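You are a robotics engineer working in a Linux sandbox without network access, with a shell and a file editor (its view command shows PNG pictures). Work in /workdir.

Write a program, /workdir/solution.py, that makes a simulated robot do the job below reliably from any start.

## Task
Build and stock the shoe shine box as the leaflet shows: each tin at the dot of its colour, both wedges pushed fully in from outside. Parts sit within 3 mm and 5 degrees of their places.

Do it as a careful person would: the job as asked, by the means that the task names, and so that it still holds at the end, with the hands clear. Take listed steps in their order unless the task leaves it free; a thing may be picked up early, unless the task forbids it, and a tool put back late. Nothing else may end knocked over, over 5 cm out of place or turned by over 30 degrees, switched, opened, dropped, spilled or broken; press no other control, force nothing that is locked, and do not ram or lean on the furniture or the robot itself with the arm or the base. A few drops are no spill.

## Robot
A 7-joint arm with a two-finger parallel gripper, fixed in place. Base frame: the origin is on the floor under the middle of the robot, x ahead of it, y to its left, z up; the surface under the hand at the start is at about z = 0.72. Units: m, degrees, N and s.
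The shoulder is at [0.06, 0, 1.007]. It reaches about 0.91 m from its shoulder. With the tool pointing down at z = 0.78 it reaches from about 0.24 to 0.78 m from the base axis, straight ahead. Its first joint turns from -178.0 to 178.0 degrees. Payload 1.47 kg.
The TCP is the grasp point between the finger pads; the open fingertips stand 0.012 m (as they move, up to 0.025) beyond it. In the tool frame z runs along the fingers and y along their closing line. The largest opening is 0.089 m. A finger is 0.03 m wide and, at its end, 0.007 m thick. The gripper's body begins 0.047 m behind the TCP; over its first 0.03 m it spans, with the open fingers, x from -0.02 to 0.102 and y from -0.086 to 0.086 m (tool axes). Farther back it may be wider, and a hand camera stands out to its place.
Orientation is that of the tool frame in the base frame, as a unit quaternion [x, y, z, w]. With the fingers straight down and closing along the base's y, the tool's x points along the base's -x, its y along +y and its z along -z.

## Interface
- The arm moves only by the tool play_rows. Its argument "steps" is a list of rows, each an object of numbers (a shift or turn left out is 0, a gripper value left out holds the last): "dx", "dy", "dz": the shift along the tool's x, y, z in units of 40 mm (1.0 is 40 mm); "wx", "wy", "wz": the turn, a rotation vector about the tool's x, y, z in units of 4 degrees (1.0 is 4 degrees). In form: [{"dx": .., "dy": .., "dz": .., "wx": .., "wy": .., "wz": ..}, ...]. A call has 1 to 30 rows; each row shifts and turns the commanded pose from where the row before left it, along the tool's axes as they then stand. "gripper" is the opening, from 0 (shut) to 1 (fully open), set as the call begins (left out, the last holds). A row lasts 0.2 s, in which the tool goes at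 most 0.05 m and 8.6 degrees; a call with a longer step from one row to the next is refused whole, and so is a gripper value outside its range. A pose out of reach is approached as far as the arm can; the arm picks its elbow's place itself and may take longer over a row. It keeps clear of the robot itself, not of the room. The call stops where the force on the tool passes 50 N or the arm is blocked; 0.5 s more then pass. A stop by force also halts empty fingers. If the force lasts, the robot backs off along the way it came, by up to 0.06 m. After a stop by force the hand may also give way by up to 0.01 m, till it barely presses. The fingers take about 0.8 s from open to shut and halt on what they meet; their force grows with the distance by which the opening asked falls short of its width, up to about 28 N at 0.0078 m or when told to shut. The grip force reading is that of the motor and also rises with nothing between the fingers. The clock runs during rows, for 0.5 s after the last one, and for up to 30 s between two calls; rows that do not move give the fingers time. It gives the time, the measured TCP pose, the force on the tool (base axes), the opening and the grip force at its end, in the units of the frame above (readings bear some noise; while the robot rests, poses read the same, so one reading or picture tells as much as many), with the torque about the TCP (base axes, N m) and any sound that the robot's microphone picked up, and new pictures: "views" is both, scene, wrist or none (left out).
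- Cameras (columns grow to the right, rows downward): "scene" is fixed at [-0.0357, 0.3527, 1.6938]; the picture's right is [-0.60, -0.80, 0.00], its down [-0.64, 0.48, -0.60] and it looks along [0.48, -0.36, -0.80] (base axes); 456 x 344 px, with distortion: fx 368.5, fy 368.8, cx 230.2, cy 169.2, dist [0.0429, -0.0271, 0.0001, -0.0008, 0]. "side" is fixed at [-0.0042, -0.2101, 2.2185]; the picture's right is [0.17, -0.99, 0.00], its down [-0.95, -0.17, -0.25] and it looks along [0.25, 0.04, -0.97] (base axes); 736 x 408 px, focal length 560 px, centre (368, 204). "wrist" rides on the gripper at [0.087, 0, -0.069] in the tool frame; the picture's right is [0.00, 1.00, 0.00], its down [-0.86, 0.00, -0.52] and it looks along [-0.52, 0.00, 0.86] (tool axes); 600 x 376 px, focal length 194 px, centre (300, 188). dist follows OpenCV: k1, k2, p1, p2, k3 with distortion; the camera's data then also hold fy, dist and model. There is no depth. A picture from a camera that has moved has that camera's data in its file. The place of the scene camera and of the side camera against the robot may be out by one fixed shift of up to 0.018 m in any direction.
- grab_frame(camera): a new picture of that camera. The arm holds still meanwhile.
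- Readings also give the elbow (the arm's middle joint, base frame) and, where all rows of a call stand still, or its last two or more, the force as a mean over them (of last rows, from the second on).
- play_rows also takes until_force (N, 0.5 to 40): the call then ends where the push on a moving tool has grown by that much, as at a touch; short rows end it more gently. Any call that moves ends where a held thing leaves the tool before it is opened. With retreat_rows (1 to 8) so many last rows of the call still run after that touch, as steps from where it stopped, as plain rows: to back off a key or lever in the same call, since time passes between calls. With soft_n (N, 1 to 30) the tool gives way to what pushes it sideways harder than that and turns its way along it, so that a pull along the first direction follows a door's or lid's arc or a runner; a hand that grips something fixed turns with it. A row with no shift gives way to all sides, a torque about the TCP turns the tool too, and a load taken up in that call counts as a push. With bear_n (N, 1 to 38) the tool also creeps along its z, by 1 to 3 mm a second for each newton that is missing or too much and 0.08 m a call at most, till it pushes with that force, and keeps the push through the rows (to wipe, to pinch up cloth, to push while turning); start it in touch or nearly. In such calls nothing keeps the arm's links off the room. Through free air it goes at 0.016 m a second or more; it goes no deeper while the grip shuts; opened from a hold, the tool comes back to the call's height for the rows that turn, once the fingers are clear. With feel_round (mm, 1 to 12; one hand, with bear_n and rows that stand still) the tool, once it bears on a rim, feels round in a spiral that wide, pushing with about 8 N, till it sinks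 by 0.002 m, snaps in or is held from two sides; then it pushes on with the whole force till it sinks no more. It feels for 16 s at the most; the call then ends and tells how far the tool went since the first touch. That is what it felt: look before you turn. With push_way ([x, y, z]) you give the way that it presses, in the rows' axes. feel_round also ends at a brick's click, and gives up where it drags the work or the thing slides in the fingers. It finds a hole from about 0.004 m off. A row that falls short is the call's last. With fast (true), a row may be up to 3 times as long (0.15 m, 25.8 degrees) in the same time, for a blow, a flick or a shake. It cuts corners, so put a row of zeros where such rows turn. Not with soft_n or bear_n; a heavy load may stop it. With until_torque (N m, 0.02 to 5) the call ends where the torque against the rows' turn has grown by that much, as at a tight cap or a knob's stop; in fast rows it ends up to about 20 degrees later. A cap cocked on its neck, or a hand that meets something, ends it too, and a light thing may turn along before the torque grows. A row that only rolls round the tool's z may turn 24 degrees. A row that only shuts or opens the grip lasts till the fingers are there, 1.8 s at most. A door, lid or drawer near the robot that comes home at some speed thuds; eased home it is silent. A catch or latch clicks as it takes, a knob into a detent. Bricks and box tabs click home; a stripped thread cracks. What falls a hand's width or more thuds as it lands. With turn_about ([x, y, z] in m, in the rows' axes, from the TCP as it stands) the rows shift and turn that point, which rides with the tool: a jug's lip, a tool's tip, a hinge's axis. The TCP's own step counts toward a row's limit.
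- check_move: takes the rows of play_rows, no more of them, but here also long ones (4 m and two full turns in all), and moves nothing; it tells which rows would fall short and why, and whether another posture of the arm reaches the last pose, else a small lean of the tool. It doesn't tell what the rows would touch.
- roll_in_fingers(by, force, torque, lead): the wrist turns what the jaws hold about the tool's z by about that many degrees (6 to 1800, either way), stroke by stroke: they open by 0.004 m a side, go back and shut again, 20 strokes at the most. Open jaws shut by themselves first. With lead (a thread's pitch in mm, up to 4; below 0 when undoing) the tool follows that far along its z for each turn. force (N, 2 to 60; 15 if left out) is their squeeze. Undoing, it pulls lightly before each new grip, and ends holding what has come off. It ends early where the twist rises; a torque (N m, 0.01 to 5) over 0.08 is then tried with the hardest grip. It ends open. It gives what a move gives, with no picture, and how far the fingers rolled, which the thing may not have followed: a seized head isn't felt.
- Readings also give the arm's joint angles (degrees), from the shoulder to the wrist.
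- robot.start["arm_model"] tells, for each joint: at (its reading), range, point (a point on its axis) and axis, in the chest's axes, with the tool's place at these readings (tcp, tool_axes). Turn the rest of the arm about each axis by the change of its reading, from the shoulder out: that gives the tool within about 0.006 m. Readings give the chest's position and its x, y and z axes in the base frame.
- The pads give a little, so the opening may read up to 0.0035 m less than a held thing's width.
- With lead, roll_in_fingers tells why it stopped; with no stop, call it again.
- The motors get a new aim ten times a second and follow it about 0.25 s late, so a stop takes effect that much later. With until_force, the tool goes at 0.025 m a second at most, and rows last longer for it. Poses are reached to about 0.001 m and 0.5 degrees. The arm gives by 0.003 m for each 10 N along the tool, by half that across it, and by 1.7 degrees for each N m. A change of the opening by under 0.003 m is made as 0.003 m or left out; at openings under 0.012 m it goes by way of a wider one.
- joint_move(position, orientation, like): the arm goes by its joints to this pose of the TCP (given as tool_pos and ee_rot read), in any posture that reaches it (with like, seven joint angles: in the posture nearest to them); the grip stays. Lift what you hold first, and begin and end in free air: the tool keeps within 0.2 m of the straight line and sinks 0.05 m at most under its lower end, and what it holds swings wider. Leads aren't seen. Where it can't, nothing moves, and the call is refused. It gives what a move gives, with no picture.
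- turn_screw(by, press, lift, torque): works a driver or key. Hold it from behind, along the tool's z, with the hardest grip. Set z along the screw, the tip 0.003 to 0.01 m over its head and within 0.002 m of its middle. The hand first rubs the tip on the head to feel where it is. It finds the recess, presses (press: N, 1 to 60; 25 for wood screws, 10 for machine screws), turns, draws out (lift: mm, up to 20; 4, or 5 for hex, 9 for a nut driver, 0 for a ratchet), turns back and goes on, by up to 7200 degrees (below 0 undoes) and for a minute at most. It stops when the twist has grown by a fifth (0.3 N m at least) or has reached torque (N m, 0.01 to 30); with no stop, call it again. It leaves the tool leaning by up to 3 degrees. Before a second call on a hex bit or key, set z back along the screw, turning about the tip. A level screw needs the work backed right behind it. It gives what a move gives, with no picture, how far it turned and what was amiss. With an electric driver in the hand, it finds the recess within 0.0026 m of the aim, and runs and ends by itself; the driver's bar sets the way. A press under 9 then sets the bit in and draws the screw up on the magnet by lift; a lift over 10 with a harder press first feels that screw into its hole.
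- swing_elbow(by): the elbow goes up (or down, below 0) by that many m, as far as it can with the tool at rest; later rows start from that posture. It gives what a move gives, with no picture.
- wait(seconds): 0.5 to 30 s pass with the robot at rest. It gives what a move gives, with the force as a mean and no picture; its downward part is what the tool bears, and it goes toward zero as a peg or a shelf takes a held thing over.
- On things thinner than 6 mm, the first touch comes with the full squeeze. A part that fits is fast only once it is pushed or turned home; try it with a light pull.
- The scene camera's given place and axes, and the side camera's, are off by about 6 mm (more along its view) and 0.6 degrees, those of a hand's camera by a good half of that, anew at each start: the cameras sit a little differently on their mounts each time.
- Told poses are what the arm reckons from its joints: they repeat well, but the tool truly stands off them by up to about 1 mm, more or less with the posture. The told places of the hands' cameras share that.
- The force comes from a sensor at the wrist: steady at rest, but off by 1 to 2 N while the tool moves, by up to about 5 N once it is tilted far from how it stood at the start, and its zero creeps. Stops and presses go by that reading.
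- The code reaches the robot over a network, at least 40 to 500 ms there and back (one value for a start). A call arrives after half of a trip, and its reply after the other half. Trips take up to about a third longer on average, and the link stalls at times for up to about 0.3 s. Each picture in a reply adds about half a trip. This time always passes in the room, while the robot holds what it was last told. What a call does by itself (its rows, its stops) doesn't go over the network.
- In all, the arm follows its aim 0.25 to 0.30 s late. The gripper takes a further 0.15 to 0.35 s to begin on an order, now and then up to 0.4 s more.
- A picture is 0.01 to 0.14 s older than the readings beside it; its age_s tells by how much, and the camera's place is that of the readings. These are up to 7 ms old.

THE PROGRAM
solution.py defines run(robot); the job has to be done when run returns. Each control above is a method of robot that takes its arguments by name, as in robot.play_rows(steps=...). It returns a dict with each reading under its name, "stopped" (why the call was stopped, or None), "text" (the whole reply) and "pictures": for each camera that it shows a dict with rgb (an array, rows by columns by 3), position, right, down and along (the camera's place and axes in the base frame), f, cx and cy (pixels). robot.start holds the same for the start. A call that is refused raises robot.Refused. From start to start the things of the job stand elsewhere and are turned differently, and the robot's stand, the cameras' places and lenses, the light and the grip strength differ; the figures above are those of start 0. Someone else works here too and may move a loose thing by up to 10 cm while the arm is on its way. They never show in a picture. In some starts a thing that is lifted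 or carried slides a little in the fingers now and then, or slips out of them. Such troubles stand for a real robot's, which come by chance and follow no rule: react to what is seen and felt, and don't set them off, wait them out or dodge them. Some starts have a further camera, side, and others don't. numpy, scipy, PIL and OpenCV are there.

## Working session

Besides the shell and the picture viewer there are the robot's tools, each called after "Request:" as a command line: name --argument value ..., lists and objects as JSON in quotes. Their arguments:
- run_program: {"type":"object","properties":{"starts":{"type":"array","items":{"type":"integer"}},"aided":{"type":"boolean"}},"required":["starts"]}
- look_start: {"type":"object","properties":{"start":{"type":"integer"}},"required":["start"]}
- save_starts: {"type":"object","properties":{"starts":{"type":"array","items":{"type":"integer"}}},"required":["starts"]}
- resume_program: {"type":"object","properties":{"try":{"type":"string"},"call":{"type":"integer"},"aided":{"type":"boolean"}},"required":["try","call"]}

Start 0 reads:
time_s: 0.0
tool_pos: [0.455, 0.0861, 1.0718]
ee_rot: [0.001, 1.0, 0.001, 0.0]
force: [0.0, 0.0, 0.0]
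ft_torque: [0.0, 0.0, 0.0]
opening: 0.0889
grip_force: 0.0
joint angles: [92.5, -38.2, -58.3, 112.8, -31.7, 89.7, -139.1]
elbow: [0.1119, -0.1579, 1.2541]
chest position: [-0.0001, -0.0, 1.0071]
chest axes: [[1.0, -0.0002, 0.0], [0.0002, 1.0, 0.0], [0.0, 0.0, 1.0]]
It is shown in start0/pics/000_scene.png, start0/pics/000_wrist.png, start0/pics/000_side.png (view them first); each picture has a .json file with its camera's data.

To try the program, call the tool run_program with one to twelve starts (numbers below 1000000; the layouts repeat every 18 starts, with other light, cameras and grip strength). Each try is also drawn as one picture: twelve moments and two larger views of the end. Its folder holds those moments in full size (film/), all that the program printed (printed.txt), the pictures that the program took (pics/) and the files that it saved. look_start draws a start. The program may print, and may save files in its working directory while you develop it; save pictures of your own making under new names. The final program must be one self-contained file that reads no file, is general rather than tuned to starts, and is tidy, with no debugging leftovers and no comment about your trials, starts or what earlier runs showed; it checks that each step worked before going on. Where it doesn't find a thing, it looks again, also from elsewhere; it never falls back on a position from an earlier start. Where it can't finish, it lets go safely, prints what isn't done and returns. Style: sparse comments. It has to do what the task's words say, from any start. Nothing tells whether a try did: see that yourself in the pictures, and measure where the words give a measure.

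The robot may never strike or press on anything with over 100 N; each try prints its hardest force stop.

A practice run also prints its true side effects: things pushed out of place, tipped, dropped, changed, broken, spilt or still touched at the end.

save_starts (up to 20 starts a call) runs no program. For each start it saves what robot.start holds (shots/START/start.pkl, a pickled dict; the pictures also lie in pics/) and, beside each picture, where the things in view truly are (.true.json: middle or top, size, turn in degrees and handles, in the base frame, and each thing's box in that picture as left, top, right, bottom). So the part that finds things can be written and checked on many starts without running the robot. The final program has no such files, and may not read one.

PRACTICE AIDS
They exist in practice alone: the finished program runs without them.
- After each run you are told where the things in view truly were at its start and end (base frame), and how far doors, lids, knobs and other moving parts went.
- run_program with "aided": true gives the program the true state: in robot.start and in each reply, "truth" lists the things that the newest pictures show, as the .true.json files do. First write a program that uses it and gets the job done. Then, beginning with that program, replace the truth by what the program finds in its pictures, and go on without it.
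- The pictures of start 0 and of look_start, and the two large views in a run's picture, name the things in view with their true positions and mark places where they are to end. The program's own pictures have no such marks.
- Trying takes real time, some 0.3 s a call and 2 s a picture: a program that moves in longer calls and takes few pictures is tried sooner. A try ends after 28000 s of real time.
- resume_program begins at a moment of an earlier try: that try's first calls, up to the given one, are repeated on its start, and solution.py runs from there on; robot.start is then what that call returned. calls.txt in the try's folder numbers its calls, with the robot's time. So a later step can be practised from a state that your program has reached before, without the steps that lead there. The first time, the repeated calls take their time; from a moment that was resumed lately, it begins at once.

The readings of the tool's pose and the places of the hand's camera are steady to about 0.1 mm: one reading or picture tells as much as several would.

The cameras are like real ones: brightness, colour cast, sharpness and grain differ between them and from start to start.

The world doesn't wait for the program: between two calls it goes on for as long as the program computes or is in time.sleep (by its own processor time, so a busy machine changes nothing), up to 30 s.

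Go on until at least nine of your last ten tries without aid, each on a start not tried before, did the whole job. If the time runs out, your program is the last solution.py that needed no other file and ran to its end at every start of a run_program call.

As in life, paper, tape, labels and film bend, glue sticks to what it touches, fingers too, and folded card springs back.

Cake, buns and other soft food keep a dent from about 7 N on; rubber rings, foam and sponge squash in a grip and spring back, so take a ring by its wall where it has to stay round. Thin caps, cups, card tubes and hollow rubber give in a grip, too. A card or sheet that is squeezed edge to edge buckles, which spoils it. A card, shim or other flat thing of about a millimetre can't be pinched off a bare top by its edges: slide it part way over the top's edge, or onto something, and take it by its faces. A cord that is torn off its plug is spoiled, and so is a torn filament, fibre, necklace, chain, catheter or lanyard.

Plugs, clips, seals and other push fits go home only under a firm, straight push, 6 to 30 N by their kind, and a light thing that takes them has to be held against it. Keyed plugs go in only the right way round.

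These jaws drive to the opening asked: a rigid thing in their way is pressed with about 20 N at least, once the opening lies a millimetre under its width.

```bash
cd /workdir; ls -laR . | head -50; for f in start0/pics/*.json; do echo $f; cat $f; echo; done; nproc; free -g; python3 -V
```

```text
.:
total 16
drwxr-xr-x  4 agent agent 4096 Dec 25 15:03 .
drwxr-xr-x 22 root  root  4096 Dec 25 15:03 ..
drwxr-xr-x  2 agent agent 4096 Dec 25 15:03 pics
drwxr-xr-x  3 agent agent 4096 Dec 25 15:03 start0

./pics:
total 8
drwxr-xr-x 2 agent agent 4096 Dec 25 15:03 .
drwxr-xr-x 4 agent agent 4096 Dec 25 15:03 ..

./start0:
total 12
drwxr-xr-x 3 agent agent 4096 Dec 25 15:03 .
drwxr-xr-x 4 agent agent 4096 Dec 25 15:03 ..
drwxr-xr-x 2 agent agent 4096 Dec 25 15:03 pics

./start0/pics:
total 1040
drwxr-xr-x 2 agent agent   4096 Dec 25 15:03 .
drwxr-xr-x 3 agent agent   4096 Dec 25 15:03 ..
-rw-r--r-- 1 agent agent    279 Jan  1  1970 000_scene.json
-rw-r--r-- 1 agent agent 289537 Jan  1  1970 000_scene.png
-rw-r--r-- 1 agent agent    200 Jan  1  1970 000_side.json
-rw-r--r-- 1 agent agent 402804 Jan  1  1970 000_side.png
-rw-r--r-- 1 agent agent    193 Jan  1  1970 000_wrist.json
-rw-r--r-- 1 agent agent 345191 Jan  1  1970 000_wrist.png
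start0/pics/000_scene.json
{"position": [-0.0357, 0.3527, 1.6938], "right": [-0.5993, -0.8005, 0.0], "down": [-0.6383, 0.4779, -0.6035], "along": [0.4831, -0.3617, -0.7974], "f": 368.5, "cx": 230.2, "cy": 169.2, "fy": 368.8, "dist": [0.0429, -0.0271, 0.0001, -0.0008, 0], "model": "radial", "age_s": 0.038}
start0/pics/000_side.json
{"position": [-0.0042, -0.2101, 2.2185], "right": [0.1713, -0.9852, 0.0], "down": [-0.9535, -0.1658, -0.2516], "along": [0.2479, 0.0431, -0.9678], "f": 560.5, "cx": 368.0, "cy": 204.0, "age_s": 0.031}
start0/pics/000_wrist.json
{"position": [0.3684, 0.0866, 1.1419], "right": [0.0006, 1.0, 0.0025], "down": [0.855, -0.0019, 0.5187], "along": [0.5187, 0.0019, -0.855], "f": 194.1, "cx": 300.0, "cy": 188.0, "age_s": 0.035}
2
               total        used        free      shared  buff/cache   available
Mem:               3           0           3           0           0           3
Swap:              0           0           0
Python 3.13.15
```

View /workdir/start0/pics/000_scene.png

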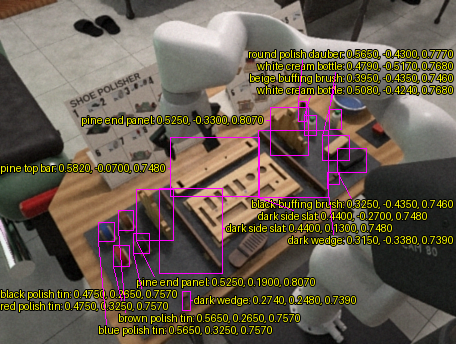

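View /workdir/start0/pics/000_wrist.png

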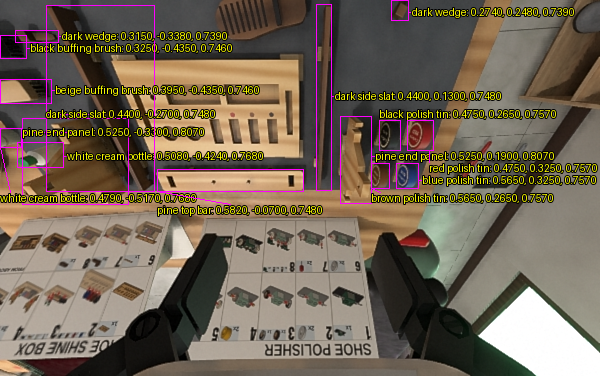

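View /workdir/start0/pics/000_side.png

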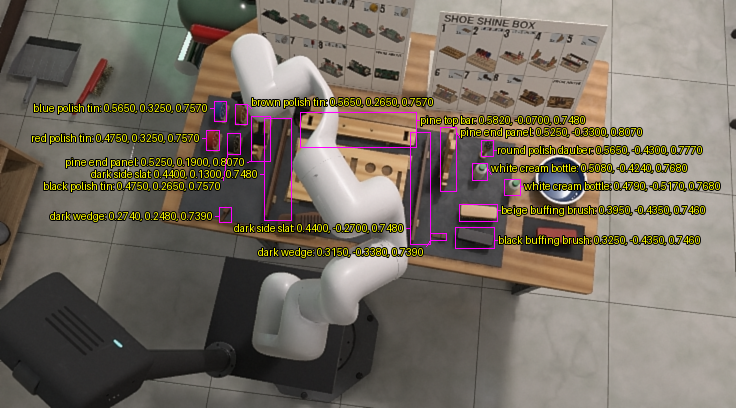

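Request:
save_starts --starts '[0,1,2,3,4,5,6,7,8,9,10,11,12,13,14,15,16,17]'

```text
shots/0: start.pkl, pics/000_scene.true.json, pics/000_wrist.true.json, pics/000_side.true.json
shots/1: start.pkl, pics/000_scene.true.json, pics/000_wrist.true.json, pics/000_side.true.json
shots/2: start.pkl, pics/000_scene.true.json, pics/000_wrist.true.json, pics/000_side.true.json
shots/3: start.pkl, pics/000_scene.true.json, pics/000_wrist.true.json, pics/000_side.true.json
shots/4: start.pkl, pics/000_scene.true.json, pics/000_wrist.true.json, pics/000_side.true.json
shots/5: start.pkl, pics/000_scene.true.json, pics/000_wrist.true.json, pics/000_side.true.json
shots/6: start.pkl, pics/000_scene.true.json, pics/000_wrist.true.json, pics/000_side.true.json
shots/7: start.pkl, pics/000_scene.true.json, pics/000_wrist.true.json, pics/000_side.true.json
shots/8: start.pkl, pics/000_scene.true.json, pics/000_wrist.true.json, pics/000_side.true.json
shots/9: start.pkl, pics/000_scene.true.json, pics/000_wrist.true.json, pics/000_side.true.json
shots/10: start.pkl, pics/000_scene.true.json, pics/000_wrist.true.json, pics/000_side.true.json
shots/11: start.pkl, pics/000_scene.true.json, pics/000_wrist.true.json, pics/000_side.true.json
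shots/12: start.pkl, pics/000_scene.true.json, pics/000_wrist.true.json, pics/000_side.true.json
shots/13: start.pkl, pics/000_scene.true.json, pics/000_wrist.true.json, pics/000_side.true.json
shots/14: start.pkl, pics/000_scene.true.json, pics/000_wrist.true.json, pics/000_side.true.json
shots/15: start.pkl, pics/000_scene.true.json, pics/000_wrist.true.json, pics/000_side.true.json
shots/16: start.pkl, pics/000_scene.true.json, pics/000_wrist.true.json, pics/000_side.true.json
shots/17: start.pkl, pics/000_scene.true.json, pics/000_wrist.true.json, pics/000_side.true.json
```

Request:
look_start --start 1

```text
time_s: 0.0
tool_pos: [0.2111, 0.3984, 1.0187]
ee_rot: [0.0, 1.0, 0.0, 0.0]
force: [0.0, 0.0, 0.0]
ft_torque: [0.0, 0.0, 0.0]
opening: 0.0888
grip_force: 0.0
joint angles: [68.8, -9.9, 0.5, 119.1, 0.0, 70.8, -110.8]
elbow: [0.06, 0.0009, 1.305]
chest position: [-0.0, 0.0001, 1.0069]
chest axes: [[1.0, 0.0004, 0.0], [-0.0004, 1.0, 0.0], [0.0, 0.0, 1.0]]
pictures: runs/002_start1/pics/000_scene.png, runs/002_start1/pics/000_wrist.png, runs/002_start1/pics/000_side.png
```

```bash
cd /workdir; ls -R shots/0 runs; cat shots/0/pics/000_wrist.true.json; echo; cat shots/0/pics/000_side.true.json; python3 -c "
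import pickle
d=pickle.load(open('shots/0/start.pkl','rb'))
for k,v in d.items():
    if k=='pictures':
        for c,p in v.items(): print(c,{a:(b if a!='rgb' else b.shape) for a,b in p.items()})
    else: print(k,v)
"; pip list 2>/dev/null
```

```text
runs:
002_start1

runs/002_start1:
pics

runs/002_start1/pics:
000_scene.json
000_scene.png
000_side.json
000_side.png
000_wrist.json
000_wrist.png

shots/0:
pics
start.pkl

shots/0/pics:
000_scene.json
000_scene.png
000_scene.true.json
000_side.json
000_side.png
000_side.true.json
000_wrist.json
000_wrist.png
000_wrist.true.json
{"time_s": 0.0, "things": [{"name": "pine end panel", "centre": [0.525, 0.19, 0.807], "size": [0.012, 0.168, 0.155], "yaw": -90.0, "tilt": 0, "foot_top_z": [0.729, 0.884], "box": [340, 116, 371, 203]}, {"name": "dark side slat", "centre": [0.44, 0.13, 0.748], "size": [0.316, 0.008, 0.038], "yaw": 0.0, "tilt": 0, "foot_top_z": [0.729, 0.767], "box": [316, 4, 331, 190]}, {"name": "dark wedge", "centre": [0.274, 0.248, 0.739], "size": [0.042, 0.014, 0.02], "yaw": -21.0, "tilt": 0, "foot_top_z": [0.729, 0.749], "box": [391, 0, 408, 20]}, {"name": "black buffing brush", "centre": [0.325, -0.435, 0.746], "size": [0.098, 0.033, 0.035], "yaw": -94.0, "tilt": 0, "foot_top_z": [0.729, 0.764], "box": [0, 35, 26, 58]}, {"name": "white cream bottle", "centre": [0.508, -0.424, 0.768], "size": [0.03, 0.03, 0.078], "yaw": 59.0, "tilt": 0, "foot_top_z": [0.729, 0.807], "box": [17, 142, 63, 167]}, {"name": "pine end panel", "centre": [0.525, -0.33, 0.807], "size": [0.012, 0.168, 0.155], "yaw": -90.0, "tilt": 0, "foot_top_z": [0.729, 0.884], "box": [22, 118, 128, 204]}, {"name": "dark side slat", "centre": [0.44, -0.27, 0.748], "size": [0.316, 0.008, 0.038], "yaw": 0.0, "tilt": 0, "foot_top_z": [0.729, 0.767], "box":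 [46, 5, 154, 191]}, {"name": "dark wedge", "centre": [0.315, -0.338, 0.739], "size": [0.042, 0.014, 0.02], "yaw": -90.0, "tilt": 0, "foot_top_z": [0.729, 0.749], "box": [15, 30, 58, 42]}, {"name": "beige buffing brush", "centre": [0.395, -0.435, 0.746], "size": [0.098, 0.033, 0.035], "yaw": -86.0, "tilt": 0, "foot_top_z": [0.729, 0.764], "box": [0, 79, 51, 103]}, {"name": "white cream bottle", "centre": [0.479, -0.517, 0.768], "size": [0.03, 0.03, 0.078], "yaw": 143.0, "tilt": 0, "foot_top_z": [0.729, 0.807], "box": [0, 128, 21, 147]}, {"name": "black polish tin", "centre": [0.475, 0.265, 0.757], "size": [0.056, 0.056, 0.018], "yaw": 179.0, "tilt": 90, "foot_top_z": [0.729, 0.785], "box": [379, 120, 400, 150]}, {"name": "brown polish tin", "centre": [0.565, 0.265, 0.757], "size": [0.056, 0.056, 0.018], "yaw": 179.0, "tilt": 90, "foot_top_z": [0.729, 0.785], "box": [371, 163, 389, 188]}, {"name": "red polish tin", "centre": [0.475, 0.325, 0.757], "size": [0.056, 0.056, 0.018], "yaw": 179.0, "tilt": 90, "foot_top_z": [0.729, 0.785], "box": [407, 120, 433, 150]}, {"name": "blue polish tin", "centre": [0.565, 0.325, 0.757], "size": [0.056, 0.056, 0.018], "yaw": 179.0, "tilt": 90, "foot_top_z": [0.729, 0.785], "box": [396, 163, 418, 188]}, {"name": "round polish dauber", "centre": [0.565, -0.43, 0.777], "size": [0.022, 0.022, 0.096], "yaw": -90.0, "tilt": 0, "foot_top_z": [0.729, 0.825]}, {"name": "pine top bar", "centre": [0.582, -0.07, 0.748], "size": [0.33, 0.05, 0.022], "yaw": -90.0, "tilt": 0, "foot_top_z": [0.737, 0.759], "box": [157, 169, 303, 191]}]}
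{"time_s": 0.0, "things": [{"name": "pine end panel", "centre": [0.525, 0.19, 0.807], "size": [0.012, 0.168, 0.155], "yaw": -90.0, "tilt": 0, "foot_top_z": [0.729, 0.884], "box": [251, 116, 270, 161]}, {"name": "dark side slat", "centre": [0.44, 0.13, 0.748], "size": [0.316, 0.008, 0.038], "yaw": 0.0, "tilt": 0, "foot_top_z": [0.729, 0.767], "box": [264, 118, 291, 220]}, {"name": "dark wedge", "centre": [0.274, 0.248, 0.739], "size": [0.042, 0.014, 0.02], "yaw": -21.0, "tilt": 0, "foot_top_z": [0.729, 0.749], "box": [219, 207, 231, 222]}, {"name": "black buffing brush", "centre": [0.325, -0.435, 0.746], "size": [0.098, 0.033, 0.035], "yaw": -94.0, "tilt": 0, "foot_top_z": [0.729, 0.764], "box": [455, 227, 494, 248]}, {"name": "white cream bottle", "centre": [0.508, -0.424, 0.768], "size": [0.03, 0.03, 0.078], "yaw": 59.0, "tilt": 0, "foot_top_z": [0.729, 0.807], "box": [472, 163, 487, 180]}, {"name": "pine end panel", "centre": [0.525, -0.33, 0.807], "size": [0.012, 0.168, 0.155], "yaw": -90.0, "tilt": 0, "foot_top_z": [0.729, 0.884], "box": [440, 127, 456, 191]}, {"name": "dark side slat", "centre": [0.44, -0.27, 0.748], "size": [0.316, 0.008, 0.038], "yaw": 0.0, "tilt": 0, "foot_top_z": [0.729, 0.767], "box": [410, 132, 430, 244]}, {"name": "dark wedge", "centre": [0.315, -0.338, 0.739], "size": [0.042, 0.014, 0.02], "yaw": -90.0, "tilt": 0, "foot_top_z": [0.729, 0.749], "box": [430, 233, 446, 240]}, {"name": "beige buffing brush", "centre": [0.395, -0.435, 0.746], "size": [0.098, 0.033, 0.035], "yaw": -86.0, "tilt": 0, "foot_top_z": [0.729, 0.764], "box": [459, 204, 497, 221]}, {"name": "white cream bottle", "centre": [0.479, -0.517, 0.768], "size": [0.03, 0.03, 0.078], "yaw": 143.0, "tilt": 0, "foot_top_z": [0.729, 0.807], "box": [504, 179, 520, 195]}, {"name": "black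 polish tin", "centre": [0.475, 0.265, 0.757], "size": [0.056, 0.056, 0.018], "yaw": 179.0, "tilt": 90, "foot_top_z": [0.729, 0.785], "box": [227, 133, 240, 154]}, {"name": "brown polish tin", "centre": [0.565, 0.265, 0.757], "size": [0.056, 0.056, 0.018], "yaw": 179.0, "tilt": 90, "foot_top_z": [0.729, 0.785], "box": [235, 104, 247, 124]}, {"name": "red polish tin", "centre": [0.475, 0.325, 0.757], "size": [0.056, 0.056, 0.018], "yaw": 179.0, "tilt": 90, "foot_top_z": [0.729, 0.785], "box": [206, 130, 219, 150]}, {"name": "blue polish tin", "centre": [0.565, 0.325, 0.757], "size": [0.056, 0.056, 0.018], "yaw": 179.0, "tilt": 90, "foot_top_z": [0.729, 0.785], "box": [214, 101, 226, 121]}, {"name": "round polish dauber", "centre": [0.565, -0.43, 0.777], "size": [0.022, 0.022, 0.096], "yaw": -90.0, "tilt": 0, "foot_top_z": [0.729, 0.825], "box": [481, 140, 493, 156]}, {"name": "pine top bar", "centre": [0.582, -0.07, 0.748], "size": [0.33, 0.05, 0.022], "yaw": -90.0, "tilt": 0, "foot_top_z": [0.737, 0.759], "box": [300, 112, 416, 147]}]}stopped None
text time_s: 0.0
tool_pos: [0.455, 0.0861, 1.0718]
ee_rot: [0.001, 1.0, 0.001, 0.0]
force: [0.0, 0.0, 0.0]
ft_torque: [0.0, 0.0, 0.0]
opening: 0.0889
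grip_force: 0.0
joint angles: [92.5, -38.2, -58.3, 112.8, -31.7, 89.7, -139.1]
elbow: [0.1119, -0.1579, 1.2541]
chest position: [-0.0001, -0.0, 1.0071]
chest axes: [[1.0, -0.0002, 0.0], [0.0002, 1.0, 0.0], [0.0, 0.0, 1.0]]
time_s 0.0
tool_pos [0.455, 0.0861, 1.0718]
ee_rot [0.001, 1.0, 0.001, 0.0]
force [0.0, 0.0, 0.0]
ft_torque [0.0, 0.0, 0.0]
opening 0.0889
grip_force 0.0
joint angles [92.5, -38.2, -58.3, 112.8, -31.7, 89.7, -139.1]
elbow [0.1119, -0.1579, 1.2541]
chest position [-0.0001, -0.0, 1.0071]
chest axes [[1.0, -0.0002, 0.0], [0.0002, 1.0, 0.0], [0.0, 0.0, 1.0]]
scene {'position': array([-0.0357,  0.3527,  1.6938]), 'right': array([-0.5993, -0.8005,  0.    ]), 'down': array([-0.6383,  0.4779, -0.6035]), 'along': array([ 0.4831, -0.3617, -0.7974]), 'f': 368.5, 'cx': 230.2, 'cy': 169.2, 'fy': 368.8, 'dist': array([ 0.0429, -0.0271,  0.0001, -0.0008,  0.    ]), 'model': 'radial', 'age_s': 0.038, 'rgb': (344, 456, 3)}
wrist {'position': array([0.3684, 0.0866, 1.1419]), 'right': array([6.0e-04, 1.0e+00, 2.5e-03]), 'down': array([ 0.855 , -0.0019,  0.5187]), 'along': array([ 0.5187,  0.0019, -0.855 ]), 'f': 194.1, 'cx': 300.0, 'cy': 188.0, 'age_s': 0.035, 'rgb': (376, 600, 3)}
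side {'position': array([-0.0042, -0.2101,  2.2185]), 'right': array([ 0.1713, -0.9852,  0.    ]), 'down': array([-0.9535, -0.1658, -0.2516]), 'along': array([ 0.2479,  0.0431, -0.9678]), 'f': 560.5, 'cx': 368.0, 'cy': 204.0, 'age_s': 0.031, 'rgb': (408, 736, 3)}
arm_model {'at': [92.51, -38.24, -58.27, 112.83, -31.69, 89.65, -139.05], 'range': [[-175.0, 175.0], [-116.0, 118.0], [-175.0, 175.0], [-3.0, 181.0], [-175.0, 175.0], [-95.0, 178.0], [-175.0, 175.0]], 'point': [[0.06, 0.0, 0.0], [0.06, 0.0, 0.0], [0.0679, -0.1812, 0.2301], [0.1116, -0.1575, 0.2472], [0.3974, 0.036, 0.3115], [0.3974, 0.036, 0.3115], [0.4549, 0.086, 0.2146]], 'axis': [[0.0, 0.0, 1.0], [-0.999, -0.0438, 0.0], [0.0271, -0.6183, 0.7855], [-0.5547, 0.6444, 0.5264], [0.7559, 0.6546, -0.0047], [-0.6546, 0.7559, 0.0012], [0.0002, 0.0018, -1.0]], 'slides': [False, False, False, False, False, False, False], 'tcp': [0.455, 0.0862, 0.0648], 'tool_axes': [[-1.0, 0.001, -0.0002], [0.001, 1.0, 0.0018], [0.0002, 0.0018, -1.0]]}
```

View /workdir/runs/002_start1/pics/000_side.png

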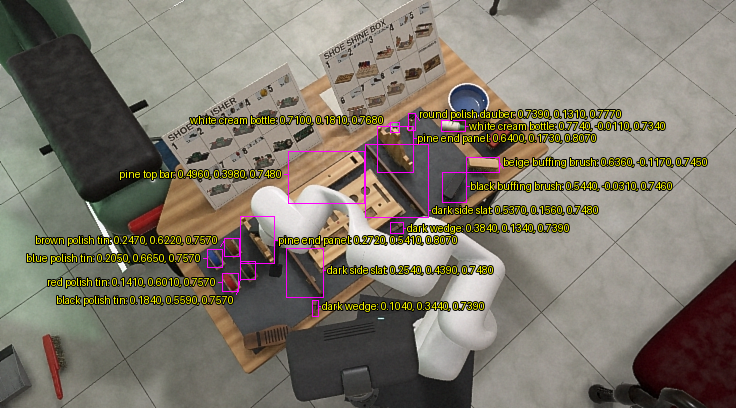

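```bash
cd /workdir; mkdir -p v; pip list 2>/dev/null; python3 -c "
import cv2, numpy, scipy; print(cv2.__version__, numpy.__version__, scipy.__version__)
import pickle
for c in ['side','wrist','scene']:
    im=cv2.imread(f'shots/0/pics/000_{c}.png')
    s=2.5
    cv2.imwrite(f'v/{c}0.png',cv2.resize(im,None,fx=s,fy=s,interpolation=cv2.INTER_CUBIC))
"
python3 - <<'E'
import json,glob
for s in range(18):
    seen={}
    for f in glob.glob(f'/workdir/shots/{s}/pics/*.true.json'):
        for t in json.load(open(f))['things']:
            seen[(t['name'],tuple(t['centre']))]=t
    print('start',s,len(seen))
    for k,t in sorted(seen.items()):
        print('  ',t['name'],t['centre'],t['size'],t['yaw'],t['tilt'],t['foot_top_z'],[k for k in t if k not in ('name','centre','size','yaw','tilt','foot_top_z','box')])
    if s==3: break
E
```

```text
4.12.0 2.3.5 1.16.1
start 0 16
   beige buffing brush [0.395, -0.435, 0.746] [0.098, 0.033, 0.035] -86.0 0 [0.729, 0.764] []
   black buffing brush [0.325, -0.435, 0.746] [0.098, 0.033, 0.035] -94.0 0 [0.729, 0.764] []
   black polish tin [0.475, 0.265, 0.757] [0.056, 0.056, 0.018] 179.0 90 [0.729, 0.785] []
   blue polish tin [0.565, 0.325, 0.757] [0.056, 0.056, 0.018] 179.0 90 [0.729, 0.785] []
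   brown polish tin [0.565, 0.265, 0.757] [0.056, 0.056, 0.018] 179.0 90 [0.729, 0.785] []
   dark side slat [0.44, -0.27, 0.748] [0.316, 0.008, 0.038] 0.0 0 [0.729, 0.767] []
   dark side slat [0.44, 0.13, 0.748] [0.316, 0.008, 0.038] 0.0 0 [0.729, 0.767] []
   dark wedge [0.274, 0.248, 0.739] [0.042, 0.014, 0.02] -21.0 0 [0.729, 0.749] []
   dark wedge [0.315, -0.338, 0.739] [0.042, 0.014, 0.02] -90.0 0 [0.729, 0.749] []
   pine end panel [0.525, -0.33, 0.807] [0.012, 0.168, 0.155] -90.0 0 [0.729, 0.884] []
   pine end panel [0.525, 0.19, 0.807] [0.012, 0.168, 0.155] -90.0 0 [0.729, 0.884] []
   pine top bar [0.582, -0.07, 0.748] [0.33, 0.05, 0.022] -90.0 0 [0.737, 0.759] []
   red polish tin [0.475, 0.325, 0.757] [0.056, 0.056, 0.018] 179.0 90 [0.729, 0.785] []
   round polish dauber [0.565, -0.43, 0.777] [0.022, 0.022, 0.096] -90.0 0 [0.729, 0.825] []
   white cream bottle [0.479, -0.517, 0.768] [0.03, 0.03, 0.078] 143.0 0 [0.729, 0.807] []
   white cream bottle [0.508, -0.424, 0.768] [0.03, 0.03, 0.078] 59.0 0 [0.729, 0.807] []
start 1 16
   beige buffing brush [0.636, -0.117, 0.745] [0.098, 0.033, 0.035] -83.0 9 [0.72, 0.77] []
   black buffing brush [0.544, -0.031, 0.746] [0.098, 0.033, 0.035] 156.0 0 [0.729, 0.764] []
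   black polish tin [0.184, 0.559, 0.757] [0.056, 0.056, 0.018] -120.0 90 [0.729, 0.785] []
   blue polish tin [0.205, 0.665, 0.757] [0.056, 0.056, 0.018] -120.0 90 [0.729, 0.785] []
   brown polish tin [0.247, 0.622, 0.757] [0.056, 0.056, 0.018] -120.0 90 [0.729, 0.785] []
   dark side slat [0.254, 0.439, 0.748] [0.316, 0.008, 0.038] 45.0 0 [0.729, 0.767] []
   dark side slat [0.537, 0.156, 0.748] [0.316, 0.008, 0.038] 45.0 0 [0.729, 0.767] []
   dark wedge [0.104, 0.344, 0.739] [0.042, 0.014, 0.02] 1.0 0 [0.729, 0.749] []
   dark wedge [0.384, 0.134, 0.739] [0.042, 0.014, 0.02] -50.0 0 [0.729, 0.749] []
   pine end panel [0.272, 0.541, 0.807] [0.012, 0.168, 0.155] -45.0 0 [0.729, 0.884] []
   pine end panel [0.64, 0.173, 0.807] [0.012, 0.168, 0.155] -45.0 0 [0.729, 0.884] []
   pine top bar [0.496, 0.398, 0.748] [0.33, 0.05, 0.022] -45.0 0 [0.737, 0.759] []
   red polish tin [0.141, 0.601, 0.757] [0.056, 0.056, 0.018] -120.0 90 [0.729, 0.785] []
   round polish dauber [0.739, 0.131, 0.777] [0.022, 0.022, 0.096] -45.0 0 [0.729, 0.825] []
   white cream bottle [0.71, 0.181, 0.768] [0.03, 0.03, 0.078] -170.0 0 [0.729, 0.807] []
   white cream bottle [0.774, -0.011, 0.734] [0.03, 0.03, 0.078] 177.0 90 [0.713, 0.756] []
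start 2 16
   beige buffing brush [0.617, 0.059, 0.746] [0.098, 0.033, 0.035] -119.0 0 [0.729, 0.764] []
   black buffing brush [0.502, 0.028, 0.746] [0.098, 0.033, 0.035] -49.0 0 [0.729, 0.764] []
   black polish tin [0.113, 0.629, 0.757] [0.056, 0.056, 0.018] -126.0 90 [0.729, 0.785] []
   blue polish tin [0.134, 0.735, 0.757] [0.056, 0.056, 0.018] -126.0 90 [0.729, 0.785] []
   brown polish tin [0.177, 0.693, 0.757] [0.056, 0.056, 0.018] -126.0 90 [0.729, 0.785] []
   dark side slat [0.184, 0.509, 0.748] [0.316, 0.008, 0.038] 45.0 0 [0.729, 0.767] []
   dark side slat [0.467, 0.226, 0.748] [0.316, 0.008, 0.038] 45.0 0 [0.729, 0.767] []
   dark wedge [0.086, 0.335, 0.73] [0.042, 0.014, 0.02] 142.0 0 [0.72, 0.74] []
   dark wedge [0.427, 0.123, 0.739] [0.042, 0.014, 0.02] -119.0 0 [0.729, 0.749] []
   pine end panel [0.201, 0.612, 0.807] [0.012, 0.168, 0.155] -45.0 0 [0.729, 0.884] []
   pine end panel [0.569, 0.244, 0.807] [0.012, 0.168, 0.155] -45.0 0 [0.729, 0.884] []
   pine top bar [0.425, 0.468, 0.748] [0.33, 0.05, 0.022] -45.0 0 [0.737, 0.759] []
   red polish tin [0.07, 0.672, 0.757] [0.056, 0.056, 0.018] -126.0 90 [0.729, 0.785] []
   round polish dauber [0.668, 0.202, 0.777] [0.022, 0.022, 0.096] -45.0 0 [0.729, 0.825] []
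   white cream bottle [0.679, 0.133, 0.768] [0.03, 0.03, 0.078] 126.0 0 [0.729, 0.807] []
   white cream bottle [0.8, 0.143, 0.735] [0.03, 0.03, 0.078] -130.0 90 [0.719, 0.751] []
start 3 16
   beige buffing brush [0.721, -0.014, 0.746] [0.098, 0.033, 0.035] 22.0 0 [0.729, 0.764] []
   black buffing brush [0.64, -0.124, 0.746] [0.098, 0.033, 0.035] -94.0 0 [0.729, 0.764] []
   black polish tin [0.219, 0.523, 0.757] [0.056, 0.056, 0.018] -121.0 90 [0.729, 0.785] []
   blue polish tin [0.24, 0.629, 0.757] [0.056, 0.056, 0.018] -121.0 90 [0.729, 0.785] []
   brown polish tin [0.283, 0.587, 0.757] [0.056, 0.056, 0.018] -121.0 90 [0.729, 0.785] []
   dark side slat [0.29, 0.403, 0.748] [0.316, 0.008, 0.038] 45.0 0 [0.729, 0.767] []
   dark side slat [0.573, 0.12, 0.748] [0.316, 0.008, 0.038] 45.0 0 [0.729, 0.767] []
   dark wedge [0.125, 0.318, 0.739] [0.042, 0.014, 0.02] 89.0 0 [0.729, 0.749] []
   dark wedge [0.404, 0.101, 0.739] [0.042, 0.014, 0.02] 47.0 0 [0.729, 0.749] []
   pine end panel [0.308, 0.506, 0.807] [0.012, 0.168, 0.155] -45.0 0 [0.729, 0.884] []
   pine end panel [0.675, 0.138, 0.807] [0.012, 0.168, 0.155] -45.0 0 [0.729, 0.884] []
   pine top bar [0.532, 0.362, 0.748] [0.33, 0.05, 0.022] -45.0 0 [0.737, 0.759] []
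   red polish tin [0.177, 0.566, 0.757] [0.056, 0.056, 0.018] -121.0 90 [0.729, 0.785] []
   round polish dauber [0.774, 0.095, 0.777] [0.022, 0.022, 0.096] -45.0 0 [0.729, 0.825] []
   white cream bottle [0.529, 0.0, 0.768] [0.03, 0.03, 0.078] 62.0 0 [0.729, 0.807] []
   white cream bottle [0.574, 0.038, 0.768] [0.03, 0.03, 0.078] 32.0 0 [0.729, 0.807] []
```

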